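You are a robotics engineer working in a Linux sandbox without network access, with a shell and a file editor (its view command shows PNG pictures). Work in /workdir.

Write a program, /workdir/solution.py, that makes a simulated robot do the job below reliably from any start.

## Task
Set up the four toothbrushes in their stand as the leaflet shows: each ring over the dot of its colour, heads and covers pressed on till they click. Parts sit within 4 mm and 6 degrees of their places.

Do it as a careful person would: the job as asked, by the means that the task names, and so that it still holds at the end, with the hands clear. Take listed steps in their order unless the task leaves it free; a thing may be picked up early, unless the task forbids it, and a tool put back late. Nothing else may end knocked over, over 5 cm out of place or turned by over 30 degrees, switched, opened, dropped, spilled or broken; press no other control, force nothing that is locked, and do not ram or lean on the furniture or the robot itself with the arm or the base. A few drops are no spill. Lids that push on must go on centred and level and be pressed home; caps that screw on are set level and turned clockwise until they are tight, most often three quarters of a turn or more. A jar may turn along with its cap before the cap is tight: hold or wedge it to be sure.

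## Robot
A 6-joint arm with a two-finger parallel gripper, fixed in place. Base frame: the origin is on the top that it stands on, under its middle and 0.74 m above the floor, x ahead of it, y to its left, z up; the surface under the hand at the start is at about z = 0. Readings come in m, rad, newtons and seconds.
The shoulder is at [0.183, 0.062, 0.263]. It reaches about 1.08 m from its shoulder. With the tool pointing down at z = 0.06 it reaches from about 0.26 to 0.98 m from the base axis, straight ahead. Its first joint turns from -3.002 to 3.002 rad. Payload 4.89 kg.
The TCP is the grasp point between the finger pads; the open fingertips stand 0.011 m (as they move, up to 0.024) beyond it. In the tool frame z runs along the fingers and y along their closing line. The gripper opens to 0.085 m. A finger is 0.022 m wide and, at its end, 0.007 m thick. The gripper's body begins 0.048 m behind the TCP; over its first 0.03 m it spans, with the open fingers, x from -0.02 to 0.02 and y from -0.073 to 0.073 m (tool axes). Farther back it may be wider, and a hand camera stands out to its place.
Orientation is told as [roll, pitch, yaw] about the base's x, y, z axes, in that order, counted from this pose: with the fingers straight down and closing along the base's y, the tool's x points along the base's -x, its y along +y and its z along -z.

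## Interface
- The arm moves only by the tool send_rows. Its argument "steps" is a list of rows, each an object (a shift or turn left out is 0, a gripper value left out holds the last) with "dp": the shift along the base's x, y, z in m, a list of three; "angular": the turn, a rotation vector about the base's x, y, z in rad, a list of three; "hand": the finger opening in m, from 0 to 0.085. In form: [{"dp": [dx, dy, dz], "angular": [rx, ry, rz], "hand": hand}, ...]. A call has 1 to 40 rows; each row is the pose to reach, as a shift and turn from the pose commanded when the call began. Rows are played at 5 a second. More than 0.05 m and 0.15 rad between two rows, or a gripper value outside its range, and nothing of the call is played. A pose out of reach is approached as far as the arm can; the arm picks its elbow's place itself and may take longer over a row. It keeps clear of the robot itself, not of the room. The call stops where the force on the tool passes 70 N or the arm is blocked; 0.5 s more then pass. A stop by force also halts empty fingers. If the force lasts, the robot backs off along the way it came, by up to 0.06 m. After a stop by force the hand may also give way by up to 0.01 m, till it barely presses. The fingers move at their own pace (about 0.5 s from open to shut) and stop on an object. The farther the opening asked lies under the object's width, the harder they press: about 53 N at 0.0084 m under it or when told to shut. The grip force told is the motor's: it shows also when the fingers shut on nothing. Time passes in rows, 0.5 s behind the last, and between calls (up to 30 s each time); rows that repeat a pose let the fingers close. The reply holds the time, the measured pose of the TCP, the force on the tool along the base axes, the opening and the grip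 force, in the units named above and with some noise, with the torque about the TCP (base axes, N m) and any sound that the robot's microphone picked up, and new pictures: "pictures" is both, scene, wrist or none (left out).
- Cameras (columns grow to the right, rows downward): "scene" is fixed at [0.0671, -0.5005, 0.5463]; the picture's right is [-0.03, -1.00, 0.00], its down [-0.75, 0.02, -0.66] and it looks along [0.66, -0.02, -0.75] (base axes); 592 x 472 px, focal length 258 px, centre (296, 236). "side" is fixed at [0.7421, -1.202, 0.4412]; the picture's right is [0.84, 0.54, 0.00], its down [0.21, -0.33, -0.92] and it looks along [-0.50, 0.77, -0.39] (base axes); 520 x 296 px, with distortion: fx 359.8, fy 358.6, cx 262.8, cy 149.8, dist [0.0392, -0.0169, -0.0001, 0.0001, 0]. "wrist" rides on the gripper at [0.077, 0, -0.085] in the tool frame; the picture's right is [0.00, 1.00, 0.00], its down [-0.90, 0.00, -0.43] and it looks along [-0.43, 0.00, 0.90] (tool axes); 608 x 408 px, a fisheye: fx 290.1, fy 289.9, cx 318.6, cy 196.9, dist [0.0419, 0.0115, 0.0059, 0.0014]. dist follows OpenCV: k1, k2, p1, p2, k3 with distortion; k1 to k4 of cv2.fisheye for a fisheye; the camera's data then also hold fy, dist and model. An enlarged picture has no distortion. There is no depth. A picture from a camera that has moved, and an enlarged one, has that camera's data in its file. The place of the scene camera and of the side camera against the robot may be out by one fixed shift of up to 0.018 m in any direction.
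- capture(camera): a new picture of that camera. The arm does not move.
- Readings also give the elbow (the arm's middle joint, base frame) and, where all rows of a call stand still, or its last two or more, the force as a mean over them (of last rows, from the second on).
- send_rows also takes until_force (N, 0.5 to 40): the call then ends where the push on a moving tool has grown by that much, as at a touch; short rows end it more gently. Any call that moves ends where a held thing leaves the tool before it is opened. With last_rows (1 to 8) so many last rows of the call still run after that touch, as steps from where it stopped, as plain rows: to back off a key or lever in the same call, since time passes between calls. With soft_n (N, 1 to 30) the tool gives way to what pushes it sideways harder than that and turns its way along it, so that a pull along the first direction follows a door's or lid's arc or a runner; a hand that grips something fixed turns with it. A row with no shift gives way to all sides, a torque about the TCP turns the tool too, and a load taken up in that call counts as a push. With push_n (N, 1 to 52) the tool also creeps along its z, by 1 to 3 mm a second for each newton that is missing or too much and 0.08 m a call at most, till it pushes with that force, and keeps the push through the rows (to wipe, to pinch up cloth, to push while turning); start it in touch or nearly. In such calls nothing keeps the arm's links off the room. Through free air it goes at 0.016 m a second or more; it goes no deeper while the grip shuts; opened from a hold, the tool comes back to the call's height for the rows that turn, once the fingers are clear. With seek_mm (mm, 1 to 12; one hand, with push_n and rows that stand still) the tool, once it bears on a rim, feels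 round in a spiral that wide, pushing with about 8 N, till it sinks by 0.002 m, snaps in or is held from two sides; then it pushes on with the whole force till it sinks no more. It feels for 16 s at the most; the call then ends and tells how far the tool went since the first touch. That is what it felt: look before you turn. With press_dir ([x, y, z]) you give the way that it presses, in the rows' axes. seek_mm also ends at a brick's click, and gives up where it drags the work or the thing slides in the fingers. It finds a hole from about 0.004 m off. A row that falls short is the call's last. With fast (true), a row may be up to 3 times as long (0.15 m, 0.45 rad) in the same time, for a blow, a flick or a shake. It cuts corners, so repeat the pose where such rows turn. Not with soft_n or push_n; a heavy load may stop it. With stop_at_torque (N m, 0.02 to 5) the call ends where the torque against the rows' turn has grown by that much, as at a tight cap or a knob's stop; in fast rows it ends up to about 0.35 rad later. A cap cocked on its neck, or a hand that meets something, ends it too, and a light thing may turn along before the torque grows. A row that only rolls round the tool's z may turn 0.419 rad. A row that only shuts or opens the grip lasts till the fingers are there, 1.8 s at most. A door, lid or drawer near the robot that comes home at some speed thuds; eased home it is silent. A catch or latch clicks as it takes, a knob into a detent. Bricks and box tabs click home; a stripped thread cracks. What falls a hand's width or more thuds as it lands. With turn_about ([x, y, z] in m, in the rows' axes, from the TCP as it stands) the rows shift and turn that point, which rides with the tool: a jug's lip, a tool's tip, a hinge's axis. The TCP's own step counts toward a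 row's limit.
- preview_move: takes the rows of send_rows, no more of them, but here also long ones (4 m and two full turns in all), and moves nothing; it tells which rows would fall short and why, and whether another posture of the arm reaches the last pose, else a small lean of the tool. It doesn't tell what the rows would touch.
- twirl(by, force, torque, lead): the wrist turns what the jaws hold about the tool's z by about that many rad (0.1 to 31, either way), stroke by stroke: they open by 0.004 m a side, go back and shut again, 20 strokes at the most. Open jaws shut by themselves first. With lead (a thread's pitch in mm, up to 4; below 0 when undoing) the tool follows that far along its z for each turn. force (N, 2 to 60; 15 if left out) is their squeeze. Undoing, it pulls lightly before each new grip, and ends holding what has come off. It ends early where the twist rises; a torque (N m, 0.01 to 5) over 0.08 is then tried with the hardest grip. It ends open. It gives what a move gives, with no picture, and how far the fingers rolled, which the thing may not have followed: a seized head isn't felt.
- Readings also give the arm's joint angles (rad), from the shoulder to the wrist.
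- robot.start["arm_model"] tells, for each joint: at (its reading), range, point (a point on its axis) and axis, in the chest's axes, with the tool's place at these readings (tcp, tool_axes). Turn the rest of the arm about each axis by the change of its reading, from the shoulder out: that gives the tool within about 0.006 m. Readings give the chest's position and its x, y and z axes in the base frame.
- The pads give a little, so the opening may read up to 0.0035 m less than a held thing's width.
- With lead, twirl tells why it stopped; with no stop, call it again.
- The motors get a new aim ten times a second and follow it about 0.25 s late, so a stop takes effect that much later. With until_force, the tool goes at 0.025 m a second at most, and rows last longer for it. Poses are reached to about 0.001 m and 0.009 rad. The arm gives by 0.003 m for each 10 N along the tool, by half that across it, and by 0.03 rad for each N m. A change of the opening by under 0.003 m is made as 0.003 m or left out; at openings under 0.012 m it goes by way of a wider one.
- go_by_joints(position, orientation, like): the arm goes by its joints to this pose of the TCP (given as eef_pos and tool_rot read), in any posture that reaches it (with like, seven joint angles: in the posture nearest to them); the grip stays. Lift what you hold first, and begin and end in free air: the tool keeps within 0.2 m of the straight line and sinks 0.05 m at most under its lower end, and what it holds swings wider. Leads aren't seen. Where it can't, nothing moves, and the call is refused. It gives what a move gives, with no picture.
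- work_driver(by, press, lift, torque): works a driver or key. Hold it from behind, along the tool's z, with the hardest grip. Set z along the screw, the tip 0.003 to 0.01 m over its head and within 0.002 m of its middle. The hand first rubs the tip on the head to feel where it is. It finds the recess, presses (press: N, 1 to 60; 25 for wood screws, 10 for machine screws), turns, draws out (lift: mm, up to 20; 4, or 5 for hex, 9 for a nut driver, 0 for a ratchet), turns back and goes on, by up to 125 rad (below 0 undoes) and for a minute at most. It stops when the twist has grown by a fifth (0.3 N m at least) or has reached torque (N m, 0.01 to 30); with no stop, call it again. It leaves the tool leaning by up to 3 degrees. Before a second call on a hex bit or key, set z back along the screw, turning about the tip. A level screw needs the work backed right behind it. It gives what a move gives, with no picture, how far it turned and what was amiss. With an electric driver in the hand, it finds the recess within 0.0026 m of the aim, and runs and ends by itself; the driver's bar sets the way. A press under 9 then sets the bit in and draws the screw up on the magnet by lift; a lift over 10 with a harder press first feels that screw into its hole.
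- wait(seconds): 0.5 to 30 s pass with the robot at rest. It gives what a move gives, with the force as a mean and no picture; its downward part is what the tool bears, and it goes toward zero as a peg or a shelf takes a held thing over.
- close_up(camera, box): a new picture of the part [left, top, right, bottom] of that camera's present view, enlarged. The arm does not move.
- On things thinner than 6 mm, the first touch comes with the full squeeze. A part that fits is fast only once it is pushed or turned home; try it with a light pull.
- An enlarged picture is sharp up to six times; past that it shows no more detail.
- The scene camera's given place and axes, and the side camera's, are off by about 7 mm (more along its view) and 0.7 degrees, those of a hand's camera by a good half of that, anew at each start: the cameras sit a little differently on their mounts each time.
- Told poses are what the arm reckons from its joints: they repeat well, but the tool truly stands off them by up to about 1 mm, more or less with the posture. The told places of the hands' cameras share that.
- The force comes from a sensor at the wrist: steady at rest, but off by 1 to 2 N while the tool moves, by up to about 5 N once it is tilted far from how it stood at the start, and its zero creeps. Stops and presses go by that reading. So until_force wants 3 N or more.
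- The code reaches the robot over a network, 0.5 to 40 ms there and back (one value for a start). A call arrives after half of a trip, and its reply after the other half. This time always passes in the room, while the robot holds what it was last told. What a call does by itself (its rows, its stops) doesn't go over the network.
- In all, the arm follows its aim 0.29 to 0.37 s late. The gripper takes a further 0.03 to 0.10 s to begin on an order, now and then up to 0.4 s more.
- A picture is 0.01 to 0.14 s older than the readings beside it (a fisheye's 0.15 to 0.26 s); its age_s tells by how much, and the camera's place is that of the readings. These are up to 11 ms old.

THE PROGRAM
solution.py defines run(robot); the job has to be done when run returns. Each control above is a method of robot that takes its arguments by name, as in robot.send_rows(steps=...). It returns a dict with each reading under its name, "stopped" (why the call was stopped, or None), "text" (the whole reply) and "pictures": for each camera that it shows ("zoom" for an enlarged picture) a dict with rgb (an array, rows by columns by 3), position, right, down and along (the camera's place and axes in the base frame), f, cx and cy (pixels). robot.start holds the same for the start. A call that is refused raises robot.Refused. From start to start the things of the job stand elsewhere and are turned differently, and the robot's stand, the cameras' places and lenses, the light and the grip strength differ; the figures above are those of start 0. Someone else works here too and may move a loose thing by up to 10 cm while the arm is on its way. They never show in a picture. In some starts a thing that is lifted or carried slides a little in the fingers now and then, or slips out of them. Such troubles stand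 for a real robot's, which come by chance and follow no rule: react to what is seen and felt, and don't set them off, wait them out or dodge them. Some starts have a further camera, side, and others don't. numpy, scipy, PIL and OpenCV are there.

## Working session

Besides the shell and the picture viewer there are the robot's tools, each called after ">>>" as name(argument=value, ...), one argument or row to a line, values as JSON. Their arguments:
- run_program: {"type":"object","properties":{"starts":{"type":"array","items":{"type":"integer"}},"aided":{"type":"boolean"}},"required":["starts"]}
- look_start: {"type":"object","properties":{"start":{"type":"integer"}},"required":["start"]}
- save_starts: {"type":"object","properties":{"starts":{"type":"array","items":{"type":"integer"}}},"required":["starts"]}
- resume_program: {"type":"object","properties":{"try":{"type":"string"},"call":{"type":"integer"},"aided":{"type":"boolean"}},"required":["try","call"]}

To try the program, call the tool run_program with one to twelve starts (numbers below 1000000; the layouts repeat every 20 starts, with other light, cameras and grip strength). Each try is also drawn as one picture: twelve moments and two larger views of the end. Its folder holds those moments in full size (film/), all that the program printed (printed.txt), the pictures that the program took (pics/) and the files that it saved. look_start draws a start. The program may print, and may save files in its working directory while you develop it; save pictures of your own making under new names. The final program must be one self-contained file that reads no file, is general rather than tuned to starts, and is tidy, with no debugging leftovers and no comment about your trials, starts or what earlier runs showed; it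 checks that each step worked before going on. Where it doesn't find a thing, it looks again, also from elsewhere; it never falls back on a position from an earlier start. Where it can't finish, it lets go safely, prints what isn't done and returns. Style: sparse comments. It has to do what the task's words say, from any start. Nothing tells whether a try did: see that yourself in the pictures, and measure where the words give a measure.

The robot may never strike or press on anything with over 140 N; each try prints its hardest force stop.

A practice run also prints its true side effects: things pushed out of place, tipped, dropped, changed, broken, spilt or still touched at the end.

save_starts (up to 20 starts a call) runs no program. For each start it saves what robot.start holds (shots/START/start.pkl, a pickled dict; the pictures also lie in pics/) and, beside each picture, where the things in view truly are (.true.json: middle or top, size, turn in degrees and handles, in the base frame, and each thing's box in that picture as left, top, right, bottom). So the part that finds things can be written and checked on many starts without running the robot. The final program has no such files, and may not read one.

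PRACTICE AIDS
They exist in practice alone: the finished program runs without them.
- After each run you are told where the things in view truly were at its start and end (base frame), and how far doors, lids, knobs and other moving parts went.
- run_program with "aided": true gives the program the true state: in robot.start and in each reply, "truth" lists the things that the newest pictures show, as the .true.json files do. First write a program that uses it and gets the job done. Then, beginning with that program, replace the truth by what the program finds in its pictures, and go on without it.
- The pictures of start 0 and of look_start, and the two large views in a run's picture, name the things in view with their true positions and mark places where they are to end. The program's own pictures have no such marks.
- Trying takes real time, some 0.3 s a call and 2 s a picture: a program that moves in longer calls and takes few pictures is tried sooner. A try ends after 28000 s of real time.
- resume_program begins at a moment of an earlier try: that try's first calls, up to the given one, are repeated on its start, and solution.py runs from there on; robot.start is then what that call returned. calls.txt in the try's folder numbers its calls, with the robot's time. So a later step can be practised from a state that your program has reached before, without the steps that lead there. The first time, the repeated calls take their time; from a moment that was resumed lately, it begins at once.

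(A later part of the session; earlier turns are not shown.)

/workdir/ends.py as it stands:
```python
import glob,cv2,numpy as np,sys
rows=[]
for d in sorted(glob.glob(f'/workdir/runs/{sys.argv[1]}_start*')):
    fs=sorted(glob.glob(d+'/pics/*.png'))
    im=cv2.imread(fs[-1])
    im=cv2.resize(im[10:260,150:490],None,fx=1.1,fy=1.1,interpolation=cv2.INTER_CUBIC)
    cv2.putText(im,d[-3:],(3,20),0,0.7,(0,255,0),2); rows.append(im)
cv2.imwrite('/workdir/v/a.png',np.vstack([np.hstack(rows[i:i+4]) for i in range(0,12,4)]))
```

>>> run_program(
  starts=[300,301,302,303,304,305,306,307,308,309,310,311],
)

```text
start 300: the program ran to its end; ended at 640 s after 395 calls; force stops 0; side effects: none; picture: runs/058_start300/film.png
truly, at the start (base frame, m): toothbrush stand middle [0.351, -0.481, 0.018], turned -157.0 degrees; toothbrush handle middle [0.247, -0.88, 0.078], turned 90.0 degrees; blue marker ring middle [0.409, -0.815, 0.004], turned 111.0 degrees; toothbrush handle middle [0.247, -0.82, 0.078], turned 90.0 degrees; pink marker ring middle [0.323, -0.88, 0.008], turned 90.0 degrees; toothbrush handle middle [0.247, -0.76, 0.078], turned 90.0 degrees; green marker ring middle [0.323, -0.7, 0.008], turned 90.0 degrees; toothbrush handle middle [0.247, -0.7, 0.078], turned 90.0 degrees; orange marker ring middle [0.347, -0.815, 0.008], turned -17.0 degrees; sonic brush head middle [0.324, -0.3, 0.037], turned 90.0 degrees; travel cover middle [0.247, -0.3, 0.047], turned 90.0 degrees; sonic brush head middle [0.324, -0.24, 0.037], turned 90.0 degrees; travel cover middle [0.247, -0.24, 0.047], turned 90.0 degrees; sonic brush head middle [0.324, -0.18, 0.037], turned 90.0 degrees; travel cover middle [0.247, -0.18, 0.047], turned 90.0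 degrees; sonic brush head middle [0.324, -0.12, 0.037], turned 90.0 degrees
truly, at the end (base frame, m): toothbrush stand middle [0.351, -0.481, 0.018], turned -157.0 degrees; toothbrush handle middle [0.268, -0.516, 0.082], turned -157.0 degrees; blue marker ring middle [0.434, -0.445, 0.13], turned 179.0 degrees; toothbrush handle middle [0.323, -0.492, 0.082], turned -159.0 degrees; pink marker ring middle [0.379, -0.47, 0.13], turned -98.0 degrees; toothbrush handle middle [0.379, -0.47, 0.082], turned -158.0 degrees; green marker ring middle [0.323, -0.493, 0.13], turned -149.0 degrees; toothbrush handle middle [0.434, -0.445, 0.082], turned -157.0 degrees; orange marker ring middle [0.268, -0.516, 0.13], turned 93.0 degrees; sonic brush head middle [0.434, -0.445, 0.168], turned -158.0 degrees; travel cover middle [0.434, -0.445, 0.163], turned 122.0 degrees; sonic brush head middle [0.379, -0.469, 0.168], turned -158.0 degrees; travel cover middle [0.379, -0.47, 0.163], turned -159.0 degrees; sonic brush head middle [0.323, -0.492, 0.168], turned -158.0 degrees; travel cover middle [0.323, -0.492, 0.163], turned -97.0 degrees; sonic brush head middle [0.268, -0.515, 0.168], turned -158.0 degrees

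start 301: the program ran to its end; ended at 554 s after 370 calls; force stops 0; side effects: none; picture: runs/058_start301/film.png
truly, at the start (base frame, m): toothbrush stand middle [0.238, -0.542, 0.018], turned 73.0 degrees; toothbrush handle middle [0.197, -0.93, 0.078], turned 90.0 degrees; blue marker ring middle [0.243, -0.785, 0.008], turned -2.0 degrees; toothbrush handle middle [0.197, -0.87, 0.078], turned 90.0 degrees; pink marker ring middle [0.273, -0.93, 0.008], turned 90.0 degrees; toothbrush handle middle [0.197, -0.81, 0.078], turned 90.0 degrees; green marker ring middle [0.273, -0.75, 0.008], turned 90.0 degrees; toothbrush handle middle [0.197, -0.75, 0.078], turned 90.0 degrees; orange marker ring middle [0.339, -0.781, 0.004], turned -108.0 degrees; sonic brush head middle [0.268, -0.352, 0.037], turned 84.0 degrees; travel cover middle [0.191, -0.343, 0.047], turned 84.0 degrees; sonic brush head middle [0.274, -0.292, 0.037], turned 84.0 degrees; travel cover middle [0.198, -0.284, 0.047], turned 84.0 degrees; sonic brush head middle [0.281, -0.232, 0.037], turned 84.0 degrees; travel cover middle [0.205, -0.224, 0.047], turned 84.0 degrees; sonic brush head middle [0.287, -0.173, 0.037], turned 84.0 degrees
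truly, at the end (base frame, m): toothbrush stand middle [0.238, -0.542, 0.018], turned 73.0 degrees; toothbrush handle middle [0.211, -0.627, 0.082], turned 71.0 degrees; blue marker ring middle [0.211, -0.627, 0.13], turned 61.0 degrees; toothbrush handle middle [0.229, -0.571, 0.082], turned 72.0 degrees; pink marker ring middle [0.229, -0.571, 0.13], turned 34.0 degrees; toothbrush handle middle [0.246, -0.514, 0.082], turned 72.0 degrees; green marker ring middle [0.246, -0.513, 0.13], turned 142.0 degrees; toothbrush handle middle [0.265, -0.455, 0.082], turned 71.0 degrees; orange marker ring middle [0.265, -0.456, 0.13], turned -106.0 degrees; sonic brush head middle [0.265, -0.456, 0.168], turned 72.0 degrees; travel cover middle [0.265, -0.455, 0.163], turned -8.0 degrees; sonic brush head middle [0.247, -0.514, 0.168], turned 72.0 degrees; travel cover middle [0.246, -0.514, 0.163], turned 72.0 degrees; sonic brush head middle [0.23, -0.571, 0.168], turned 72.0 degrees; travel cover middle [0.229, -0.571, 0.163], turned 43.0 degrees; sonic brush head middle [0.212, -0.627, 0.168], turned 73.0 degrees

start 302: the program ran to its end; ended at 659 s after 390 calls; force stops 0; side effects: none; picture: runs/058_start302/film.png
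truly, at the start (base frame, m): toothbrush stand middle [0.328, -0.578, 0.018], turned -4.0 degrees; toothbrush handle middle [0.297, -0.88, 0.078], turned 90.0 degrees; blue marker ring middle [0.393, -0.742, 0.008], turned 119.0 degrees; toothbrush handle middle [0.297, -0.82, 0.078], turned 90.0 degrees; pink marker ring middle [0.373, -0.88, 0.008], turned 90.0 degrees; toothbrush handle middle [0.297, -0.76, 0.078], turned 90.0 degrees; green marker ring middle [0.373, -0.7, 0.008], turned 90.0 degrees; toothbrush handle middle [0.297, -0.7, 0.078], turned 90.0 degrees; orange marker ring middle [0.373, -0.82, 0.008], turned 90.0 degrees; sonic brush head middle [0.374, -0.3, 0.037], turned 90.0 degrees; travel cover middle [0.297, -0.3, 0.047], turned 90.0 degrees; sonic brush head middle [0.374, -0.24, 0.037], turned 90.0 degrees; travel cover middle [0.297, -0.24, 0.047], turned 90.0 degrees; sonic brush head middle [0.374, -0.18, 0.037], turned 90.0 degrees; travel cover middle [0.297, -0.18, 0.047], turned 90.0 degrees; sonic brush head middle [0.374, -0.12, 0.037], turned 90.0 degrees
truly, at the end (base frame, m): toothbrush stand middle [0.328, -0.578, 0.018], turned -4.0 degrees; toothbrush handle middle [0.358, -0.58, 0.082], turned -5.0 degrees; blue marker ring middle [0.238, -0.573, 0.13], turned 44.0 degrees; toothbrush handle middle [0.298, -0.576, 0.082], turned -5.0 degrees; pink marker ring middle [0.298, -0.576, 0.13], turned 26.0 degrees; toothbrush handle middle [0.418, -0.583, 0.082], turned -3.0 degrees; green marker ring middle [0.357, -0.58, 0.13], turned 76.0 degrees; toothbrush handle middle [0.239, -0.573, 0.082], turned -4.0 degrees; orange marker ring middle [0.418, -0.583, 0.13], turned -34.0 degrees; sonic brush head middle [0.239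, -0.574, 0.168], turned -3.0 degrees; travel cover middle [0.239, -0.573, 0.163], turned -84.0 degrees; sonic brush head middle [0.418, -0.584, 0.168], turned -4.0 degrees; travel cover middle [0.418, -0.583, 0.163], turned -14.0 degrees; sonic brush head middle [0.298, -0.576, 0.168], turned -4.0 degrees; travel cover middle [0.298, -0.576, 0.163], turned -95.0 degrees; sonic brush head middle [0.357, -0.581, 0.168], turned -4.0 degrees

start 303: the program ran to its end; ended at 548 s after 360 calls; force stops 0; side effects: none; picture: runs/058_start303/film.png
truly, at the start (base frame, m): toothbrush stand middle [0.357, -0.539, 0.018], turned 174.0 degrees; toothbrush handle middle [0.31, -0.85, 0.078], turned 97.0 degrees; blue marker ring middle [0.498, -0.742, 0.004], turned 157.0 degrees; toothbrush handle middle [0.302, -0.79, 0.078], turned 97.0 degrees; pink marker ring middle [0.385, -0.84, 0.008], turned 97.0 degrees; toothbrush handle middle [0.295, -0.731, 0.078], turned 97.0 degrees; green marker ring middle [0.363, -0.662, 0.008], turned 97.0 degrees; toothbrush handle middle [0.288, -0.671, 0.078], turned 97.0 degrees; orange marker ring middle [0.461, -0.805, 0.004], turned 15.0 degrees; sonic brush head middle [0.374, -0.3, 0.037], turned 90.0 degrees; travel cover middle [0.297, -0.3, 0.047], turned 90.0 degrees; sonic brush head middle [0.374, -0.24, 0.037], turned 90.0 degrees; travel cover middle [0.297, -0.24, 0.047], turned 90.0 degrees; sonic brush head middle [0.374, -0.18, 0.037], turned 90.0 degrees; travel cover middle [0.297, -0.18, 0.047], turned 90.0 degrees; sonic brush head middle [0.374, -0.12, 0.037], turned 90.0 degrees
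truly, at the end (base frame, m): toothbrush stand middle [0.357, -0.539, 0.018], turned 174.0 degrees; toothbrush handle middle [0.388, -0.542, 0.082], turned 174.0 degrees; blue marker ring middle [0.447, -0.549, 0.13], turned -130.0 degrees; toothbrush handle middle [0.328, -0.537, 0.082], turned 174.0 degrees; pink marker ring middle [0.388, -0.543, 0.13], turned 168.0 degrees; toothbrush handle middle [0.447, -0.549, 0.082], turned 174.0 degrees; green marker ring middle [0.328, -0.536, 0.13], turned -129.0 degrees; toothbrush handle middle [0.269, -0.53, 0.082], turned 174.0 degrees; orange marker ring middle [0.268, -0.529, 0.13], turned 68.0 degrees; sonic brush head middle [0.269, -0.529, 0.168], turned 174.0 degrees; travel cover middle [0.269, -0.53, 0.163], turned 94.0 degrees; sonic brush head middle [0.448, -0.549, 0.168], turned 174.0 degrees; travel cover middle [0.447, -0.549, 0.163], turned 163.0 degrees; sonic brush head middle [0.328, -0.536, 0.168], turned 173.0 degrees; travel cover middle [0.328, -0.537, 0.163], turned 173.0 degrees; sonic brush head middle [0.388, -0.542, 0.168], turned 174.0 degrees

start 304: the program ran to its end; ended at 554 s after 360 calls; force stops 0; side effects: none; picture: runs/058_start304/film.png
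truly, at the start (base frame, m): toothbrush stand middle [0.396, -0.557, 0.018], turned 133.0 degrees; toothbrush handle middle [0.297, -0.93, 0.078], turned 90.0 degrees; blue marker ring middle [0.387, -0.869, 0.008], turned 63.0 degrees; toothbrush handle middle [0.297, -0.87, 0.078], turned 90.0 degrees; pink marker ring middle [0.373, -0.93, 0.008], turned 90.0 degrees; toothbrush handle middle [0.297, -0.81, 0.078], turned 90.0 degrees; green marker ring middle [0.373, -0.75, 0.008], turned 90.0 degrees; toothbrush handle middle [0.297, -0.75, 0.078], turned 90.0 degrees; orange marker ring middle [0.432, -0.857, 0.004], turned 3.0 degrees; sonic brush head middle [0.374, -0.35, 0.037], turned 90.0 degrees; travel cover middle [0.297, -0.35, 0.047], turned 90.0 degrees; sonic brush head middle [0.374, -0.29, 0.037], turned 90.0 degrees; travel cover middle [0.297, -0.29, 0.047], turned 90.0 degrees; sonic brush head middle [0.374, -0.23, 0.037], turned 90.0 degrees; travel cover middle [0.297, -0.23, 0.047], turned 90.0 degrees; sonic brush head middle [0.374, -0.17, 0.037], turned 90.0 degrees
truly, at the end (base frame, m): toothbrush stand middle [0.396, -0.557, 0.018], turned 133.0 degrees; toothbrush handle middle [0.457, -0.622, 0.082], turned 133.0 degrees; blue marker ring middle [0.457, -0.622, 0.13], turned 37.0 degrees; toothbrush handle middle [0.416, -0.579, 0.082], turned 132.0 degrees; pink marker ring middle [0.416, -0.579, 0.13], turned 83.0 degrees; toothbrush handle middle [0.376, -0.534, 0.082], turned 134.0 degrees; green marker ring middle [0.375, -0.534, 0.13], turned -169.0 degrees; toothbrush handle middle [0.335, -0.49, 0.082], turned 132.0 degrees; orange marker ring middle [0.335, -0.49, 0.13], turned 52.0 degrees; sonic brush head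 middle [0.335, -0.49, 0.168], turned 133.0 degrees; travel cover middle [0.335, -0.49, 0.163], turned 53.0 degrees; sonic brush head middle [0.376, -0.534, 0.168], turned 134.0 degrees; travel cover middle [0.376, -0.534, 0.163], turned 43.0 degrees; sonic brush head middle [0.417, -0.578, 0.168], turned 134.0 degrees; travel cover middle [0.416, -0.579, 0.163], turned 42.0 degrees; sonic brush head middle [0.457, -0.622, 0.168], turned 134.0 degrees

start 305: the program ran to its end; ended at 574 s after 368 calls; force stops 0; side effects: none; picture: runs/058_start305/film.png
truly, at the start (base frame, m): toothbrush stand middle [0.42, -0.538, 0.018], turned 67.0 degrees; toothbrush handle middle [0.294, -0.918, 0.078], turned 90.0 degrees; blue marker ring middle [0.448, -0.86, 0.004], turned -123.0 degrees; toothbrush handle middle [0.294, -0.858, 0.078], turned 90.0 degrees; pink marker ring middle [0.37, -0.918, 0.008], turned 90.0 degrees; toothbrush handle middle [0.294, -0.798, 0.078], turned 90.0 degrees; green marker ring middle [0.37, -0.738, 0.008], turned 90.0 degrees; toothbrush handle middle [0.294, -0.738, 0.078], turned 90.0 degrees; orange marker ring middle [0.448, -0.756, 0.004], turned -2.0 degrees; sonic brush head middle [0.374, -0.35, 0.037], turned 90.0 degrees; travel cover middle [0.297, -0.35, 0.047], turned 90.0 degrees; sonic brush head middle [0.374, -0.29, 0.037], turned 90.0 degrees; travel cover middle [0.297, -0.29, 0.047], turned 90.0 degrees; sonic brush head middle [0.374, -0.23, 0.037], turned 90.0 degrees; travel cover middle [0.297, -0.23, 0.047], turned 90.0 degrees; sonic brush head middle [0.374, -0.17, 0.037], turned 90.0 degrees
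truly, at the end (base frame, m): toothbrush stand middle [0.42, -0.538, 0.018], turned 67.0 degrees; toothbrush handle middle [0.385, -0.622, 0.082], turned 67.0 degrees; blue marker ring middle [0.386, -0.622, 0.13], turned -59.0 degrees; toothbrush handle middle [0.409, -0.565, 0.082], turned 67.0 degrees; pink marker ring middle [0.409, -0.565, 0.13], turned 92.0 degrees; toothbrush handle middle [0.432, -0.51, 0.082], turned 67.0 degrees; green marker ring middle [0.432, -0.51, 0.13], turned 50.0 degrees; toothbrush handle middle [0.455, -0.455, 0.082], turned 67.0 degrees; orange marker ring middle [0.455, -0.455, 0.13], turned -43.0 degrees; sonic brush head middle [0.456, -0.455, 0.168], turned 67.0 degrees; travel cover middle [0.455, -0.455, 0.163], turned 57.0 degrees; sonic brush head middle [0.432, -0.511, 0.168], turned 67.0 degrees; travel cover middle [0.432, -0.51, 0.163], turned 67.0 degrees; sonic brush head middle [0.409, -0.566, 0.168], turned 67.0 degrees; travel cover middle [0.409, -0.565, 0.163], turned 66.0 degrees; sonic brush head middle [0.386, -0.622, 0.168], turned 68.0 degrees

start 306: the program ran to its end; ended at 552 s after 364 calls; force stops 0; side effects: none; picture: runs/058_start306/film.png
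truly, at the start (base frame, m): toothbrush stand middle [0.322, -0.565, 0.018], turned 133.0 degrees; toothbrush handle middle [0.297, -0.93, 0.078], turned 90.0 degrees; blue marker ring middle [0.355, -0.801, 0.008], turned 137.0 degrees; toothbrush handle middle [0.297, -0.87, 0.078], turned 90.0 degrees; pink marker ring middle [0.373, -0.93, 0.008], turned 90.0 degrees; toothbrush handle middle [0.297, -0.81, 0.078], turned 90.0 degrees; green marker ring middle [0.373, -0.75, 0.008], turned 90.0 degrees; toothbrush handle middle [0.297, -0.75, 0.078], turned 90.0 degrees; orange marker ring middle [0.451, -0.833, 0.004], turned -3.0 degrees; sonic brush head middle [0.374, -0.35, 0.037], turned 90.0 degrees; travel cover middle [0.297, -0.35, 0.047], turned 90.0 degrees; sonic brush head middle [0.374, -0.29, 0.037], turned 90.0 degrees; travel cover middle [0.297, -0.29, 0.047], turned 90.0 degrees; sonic brush head middle [0.374, -0.23, 0.037], turned 90.0 degrees; travel cover middle [0.297, -0.23, 0.047], turned 90.0 degrees; sonic brush head middle [0.374, -0.17, 0.037], turned 90.0 degrees
truly, at the end (base frame, m): toothbrush stand middle [0.322, -0.565, 0.018], turned 133.0 degrees; toothbrush handle middle [0.384, -0.632, 0.082], turned 132.0 degrees; blue marker ring middle [0.384, -0.632, 0.13], turned -169.0 degrees; toothbrush handle middle [0.343, -0.587, 0.082], turned 132.0 degrees; pink marker ring middle [0.343, -0.587, 0.13], turned -138.0 degrees; toothbrush handle middle [0.303, -0.543, 0.082], turned 134.0 degrees; green marker ring middle [0.303, -0.543, 0.13], turned 173.0 degrees; toothbrush handle middle [0.262, -0.499, 0.082], turned 131.0 degrees; orange marker ring middle [0.261, -0.499, 0.13], turned 25.0 degrees; sonic brush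 head middle [0.262, -0.499, 0.168], turned 132.0 degrees; travel cover middle [0.262, -0.499, 0.163], turned 118.0 degrees; sonic brush head middle [0.303, -0.542, 0.168], turned 133.0 degrees; travel cover middle [0.303, -0.543, 0.163], turned 42.0 degrees; sonic brush head middle [0.343, -0.586, 0.168], turned 133.0 degrees; travel cover middle [0.343, -0.587, 0.163], turned 39.0 degrees; sonic brush head middle [0.384, -0.631, 0.168], turned 133.0 degrees

start 307: the program ran to its end; ended at 570 s after 362 calls; force stops 0; side effects: none; picture: runs/058_start307/film.png
truly, at the start (base frame, m): toothbrush stand middle [0.356, -0.527, 0.018], turned 50.0 degrees; toothbrush handle middle [0.297, -0.93, 0.078], turned 90.0 degrees; blue marker ring middle [0.354, -0.869, 0.008], turned -48.0 degrees; toothbrush handle middle [0.297, -0.87, 0.078], turned 90.0 degrees; pink marker ring middle [0.373, -0.93, 0.008], turned 90.0 degrees; toothbrush handle middle [0.297, -0.81, 0.078], turned 90.0 degrees; green marker ring middle [0.373, -0.75, 0.008], turned 90.0 degrees; toothbrush handle middle [0.297, -0.75, 0.078], turned 90.0 degrees; orange marker ring middle [0.445, -0.79, 0.004], turned -145.0 degrees; sonic brush head middle [0.374, -0.35, 0.037], turned 90.0 degrees; travel cover middle [0.297, -0.35, 0.047], turned 90.0 degrees; sonic brush head middle [0.374, -0.29, 0.037], turned 90.0 degrees; travel cover middle [0.297, -0.29, 0.047], turned 90.0 degrees; sonic brush head middle [0.374, -0.23, 0.037], turned 90.0 degrees; travel cover middle [0.297, -0.23, 0.047], turned 90.0 degrees; sonic brush head middle [0.374, -0.17, 0.037], turned 90.0 degrees
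truly, at the end (base frame, m): toothbrush stand middle [0.356, -0.527, 0.018], turned 50.0 degrees; toothbrush handle middle [0.297, -0.595, 0.082], turned 50.0 degrees; blue marker ring middle [0.297, -0.596, 0.13], turned -89.0 degrees; toothbrush handle middle [0.337, -0.55, 0.082], turned 50.0 degrees; pink marker ring middle [0.337, -0.549, 0.13], turned 159.0 degrees; toothbrush handle middle [0.375, -0.505, 0.082], turned 48.0 degrees; green marker ring middle [0.375, -0.504, 0.13], turned 100.0 degrees; toothbrush handle middle [0.413, -0.459, 0.082], turned 48.0 degrees; orange marker ring middle [0.413, -0.459, 0.13], turned -105.0 degrees; sonic brush head middle [0.414, -0.459, 0.168], turned 49.0 degrees; travel cover middle [0.413, -0.459, 0.163], turned -31.0 degrees; sonic brush head middle [0.375, -0.505, 0.168], turned 49.0 degrees; travel cover middle [0.375, -0.505, 0.163], turned -41.0 degrees; sonic brush head middle [0.337, -0.55, 0.168], turned 50.0 degrees; travel cover middle [0.337, -0.55, 0.163], turned 49.0 degrees; sonic brush head middle [0.298, -0.596, 0.168], turned 50.0 degrees

start 308: the program ran to its end; ended at 552 s after 367 calls; force stops 0; side effects: none; picture: runs/058_start308/film.png
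truly, at the start (base frame, m): toothbrush stand middle [0.394, -0.481, 0.018], turned 126.0 degrees; toothbrush handle middle [0.297, -0.88, 0.078], turned 90.0 degrees; blue marker ring middle [0.373, -0.76, 0.008], turned 90.0 degrees; toothbrush handle middle [0.297, -0.82, 0.078], turned 90.0 degrees; pink marker ring middle [0.373, -0.88, 0.008], turned 90.0 degrees; toothbrush handle middle [0.297, -0.76, 0.078], turned 90.0 degrees; green marker ring middle [0.373, -0.7, 0.008], turned 90.0 degrees; toothbrush handle middle [0.297, -0.7, 0.078], turned 90.0 degrees; orange marker ring middle [0.457, -0.798, 0.004], turned 159.0 degrees; sonic brush head middle [0.374, -0.3, 0.037], turned 90.0 degrees; travel cover middle [0.297, -0.3, 0.047], turned 90.0 degrees; sonic brush head middle [0.374, -0.24, 0.037], turned 90.0 degrees; travel cover middle [0.297, -0.24, 0.047], turned 90.0 degrees; sonic brush head middle [0.374, -0.18, 0.037], turned 90.0 degrees; travel cover middle [0.297, -0.18, 0.047], turned 90.0 degrees; sonic brush head middle [0.374, -0.12, 0.037], turned 90.0 degrees
truly, at the end (base frame, m): toothbrush stand middle [0.394, -0.481, 0.018], turned 126.0 degrees; toothbrush handle middle [0.447, -0.555, 0.082], turned 126.0 degrees; blue marker ring middle [0.447, -0.555, 0.13], turned 65.0 degrees; toothbrush handle middle [0.411, -0.505, 0.082], turned 125.0 degrees; pink marker ring middle [0.411, -0.505, 0.13], turned 155.0 degrees; toothbrush handle middle [0.376, -0.457, 0.082], turned 125.0 degrees; green marker ring middle [0.377, -0.457, 0.13], turned 176.0 degrees; toothbrush handle middle [0.341, -0.409, 0.082], turned 125.0 degrees; orange marker ring middle [0.341, -0.409, 0.13], turned 154.0 degrees; sonic brush head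 middle [0.341, -0.408, 0.168], turned 125.0 degrees; travel cover middle [0.341, -0.409, 0.163], turned 45.0 degrees; sonic brush head middle [0.377, -0.457, 0.168], turned 126.0 degrees; travel cover middle [0.376, -0.457, 0.163], turned 34.0 degrees; sonic brush head middle [0.411, -0.505, 0.168], turned 126.0 degrees; travel cover middle [0.411, -0.505, 0.163], turned 35.0 degrees; sonic brush head middle [0.448, -0.555, 0.168], turned 127.0 degrees

start 309: the program ran to its end; ended at 561 s after 354 calls; force stops 0; side effects: none; picture: runs/058_start309/film.png
truly, at the start (base frame, m): toothbrush stand middle [0.398, -0.478, 0.018], turned -123.0 degrees; toothbrush handle middle [0.297, -0.88, 0.078], turned 90.0 degrees; blue marker ring middle [0.451, -0.74, 0.004], turned -39.0 degrees; toothbrush handle middle [0.297, -0.82, 0.078], turned 90.0 degrees; pink marker ring middle [0.373, -0.88, 0.008], turned 90.0 degrees; toothbrush handle middle [0.297, -0.76, 0.078], turned 90.0 degrees; green marker ring middle [0.373, -0.7, 0.008], turned 90.0 degrees; toothbrush handle middle [0.297, -0.7, 0.078], turned 90.0 degrees; orange marker ring middle [0.457, -0.785, 0.004], turned -166.0 degrees; sonic brush head middle [0.374, -0.3, 0.037], turned 90.0 degrees; travel cover middle [0.297, -0.3, 0.047], turned 90.0 degrees; sonic brush head middle [0.374, -0.24, 0.037], turned 90.0 degrees; travel cover middle [0.297, -0.24, 0.047], turned 90.0 degrees; sonic brush head middle [0.374, -0.18, 0.037], turned 90.0 degrees; travel cover middle [0.297, -0.18, 0.047], turned 90.0 degrees; sonic brush head middle [0.374, -0.12, 0.037], turned 90.0 degrees
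truly, at the end (base frame, m): toothbrush stand middle [0.398, -0.478, 0.018], turned -123.0 degrees; toothbrush handle middle [0.349, -0.554, 0.082], turned -124.0 degrees; blue marker ring middle [0.447, -0.404, 0.13], turned 78.0 degrees; toothbrush handle middle [0.382, -0.503, 0.082], turned -123.0 degrees; pink marker ring middle [0.415, -0.452, 0.13], turned -104.0 degrees; toothbrush handle middle [0.415, -0.452, 0.082], turned -122.0 degrees; green marker ring middle [0.383, -0.503, 0.13], turned -125.0 degrees; toothbrush handle middle [0.447, -0.404, 0.082], turned -124.0 degrees; orange marker ring middle [0.349, -0.554, 0.13], turned -58.0 degrees; sonic brush head middle [0.447, -0.403, 0.168], turned -123.0 degrees; travel cover middle [0.447, -0.404, 0.163], turned -134.0 degrees; sonic brush head middle [0.414, -0.452, 0.168], turned -123.0 degrees; travel cover middle [0.415, -0.452, 0.163], turned 146.0 degrees; sonic brush head middle [0.382, -0.503, 0.168], turned -123.0 degrees; travel cover middle [0.382, -0.503, 0.163], turned 147.0 degrees; sonic brush head middle [0.348, -0.554, 0.168], turned -123.0 degrees

start 310: the program ran to its end; ended at 549 s after 363 calls; force stops 0; side effects: none; picture: runs/058_start310/film.png
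truly, at the start (base frame, m): toothbrush stand middle [0.324, -0.51, 0.018], turned 97.0 degrees; toothbrush handle middle [0.297, -0.88, 0.078], turned 90.0 degrees; blue marker ring middle [0.396, -0.755, 0.008], turned 163.0 degrees; toothbrush handle middle [0.297, -0.82, 0.078], turned 90.0 degrees; pink marker ring middle [0.373, -0.88, 0.008], turned 90.0 degrees; toothbrush handle middle [0.297, -0.76, 0.078], turned 90.0 degrees; green marker ring middle [0.373, -0.7, 0.008], turned 90.0 degrees; toothbrush handle middle [0.297, -0.7, 0.078], turned 90.0 degrees; orange marker ring middle [0.373, -0.82, 0.008], turned 90.0 degrees; sonic brush head middle [0.374, -0.3, 0.037], turned 90.0 degrees; travel cover middle [0.297, -0.3, 0.047], turned 90.0 degrees; sonic brush head middle [0.374, -0.24, 0.037], turned 90.0 degrees; travel cover middle [0.297, -0.24, 0.047], turned 90.0 degrees; sonic brush head middle [0.374, -0.18, 0.037], turned 90.0 degrees; travel cover middle [0.297, -0.18, 0.047], turned 90.0 degrees; sonic brush head middle [0.374, -0.12, 0.037], turned 90.0 degrees
truly, at the end (base frame, m): toothbrush stand middle [0.324, -0.51, 0.018], turned 97.0 degrees; toothbrush handle middle [0.335, -0.6, 0.082], turned 97.0 degrees; blue marker ring middle [0.336, -0.6, 0.13], turned -130.0 degrees; toothbrush handle middle [0.327, -0.54, 0.082], turned 97.0 degrees; pink marker ring middle [0.327, -0.54, 0.13], turned 98.0 degrees; toothbrush handle middle [0.32, -0.48, 0.082], turned 97.0 degrees; green marker ring middle [0.321, -0.481, 0.13], turned 61.0 degrees; toothbrush handle middle [0.313, -0.42, 0.082], turned 97.0 degrees; orange marker ring middle [0.313, -0.42, 0.13], turned -176.0 degrees; sonic brush head middle [0.313,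 -0.42, 0.168], turned 97.0 degrees; travel cover middle [0.313, -0.42, 0.163], turned 17.0 degrees; sonic brush head middle [0.321, -0.48, 0.168], turned 97.0 degrees; travel cover middle [0.32, -0.48, 0.163], turned 6.0 degrees; sonic brush head middle [0.328, -0.54, 0.168], turned 97.0 degrees; travel cover middle [0.327, -0.54, 0.163], turned 6.0 degrees; sonic brush head middle [0.336, -0.6, 0.168], turned 97.0 degrees

start 311: the program ran to its end; ended at 602 s after 365 calls; force stops 0; side effects: none; picture: runs/058_start311/film.png
truly, at the start (base frame, m): toothbrush stand middle [0.329, -0.568, 0.018], turned 7.0 degrees; toothbrush handle middle [0.281, -0.87, 0.078], turned 83.0 degrees; blue marker ring middle [0.394, -0.78, 0.008], turned -85.0 degrees; toothbrush handle middle [0.289, -0.811, 0.078], turned 83.0 degrees; pink marker ring middle [0.357, -0.88, 0.008], turned 83.0 degrees; toothbrush handle middle [0.297, -0.751, 0.078], turned 83.0 degrees; green marker ring middle [0.38, -0.702, 0.008], turned 83.0 degrees; toothbrush handle middle [0.305, -0.692, 0.078], turned 83.0 degrees; orange marker ring middle [0.387, -0.818, 0.008], turned -2.0 degrees; sonic brush head middle [0.374, -0.3, 0.037], turned 90.0 degrees; travel cover middle [0.297, -0.3, 0.047], turned 90.0 degrees; sonic brush head middle [0.374, -0.24, 0.037], turned 90.0 degrees; travel cover middle [0.297, -0.24, 0.047], turned 90.0 degrees; sonic brush head middle [0.374, -0.18, 0.037], turned 90.0 degrees; travel cover middle [0.297, -0.18, 0.047], turned 90.0 degrees; sonic brush head middle [0.374, -0.12, 0.037], turned 90.0 degrees
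truly, at the end (base frame, m): toothbrush stand middle [0.329, -0.568, 0.018], turned 7.0 degrees; toothbrush handle middle [0.299, -0.571, 0.082], turned 8.0 degrees; blue marker ring middle [0.24, -0.577, 0.13], turned -169.0 degrees; toothbrush handle middle [0.359, -0.563, 0.082], turned 6.0 degrees; pink marker ring middle [0.299, -0.571, 0.13], turned 4.0 degrees; toothbrush handle middle [0.24, -0.577, 0.082], turned 5.0 degrees; green marker ring middle [0.359, -0.563, 0.13], turned -37.0 degrees; toothbrush handle middle [0.419, -0.557, 0.082], turned 6.0 degrees; orange marker ring middle [0.419, -0.557, 0.13], turned -102.0 degrees; sonic brush head middle [0.419, -0.558, 0.168], turned 6.0 degrees; travel cover middle [0.419, -0.557, 0.163], turned -3.0 degrees; sonic brush head middle [0.24, -0.578, 0.168], turned 6.0 degrees; travel cover middle [0.24, -0.577, 0.163], turned -4.0 degrees; sonic brush head middle [0.359, -0.564, 0.168], turned 7.0 degrees; travel cover middle [0.359, -0.563, 0.163], turned -83.0 degrees; sonic brush head middle [0.299, -0.572, 0.168], turned 6.0 degrees
```

```bash
cd /workdir; cat runs/058_start*/printed.txt | head; grep -c capture runs/058_start*/calls.txt | tr '\n' ' '; python3 ends.py 058
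```

```text
runs/058_start300/calls.txt:7 runs/058_start301/calls.txt:4 runs/058_start302/calls.txt:4 runs/058_start303/calls.txt:4 runs/058_start304/calls.txt:4 runs/058_start305/calls.txt:4 runs/058_start306/calls.txt:4 runs/058_start307/calls.txt:4 runs/058_start308/calls.txt:4 runs/058_start309/calls.txt:4 runs/058_start310/calls.txt:4 runs/058_start311/calls.txt:4 
```

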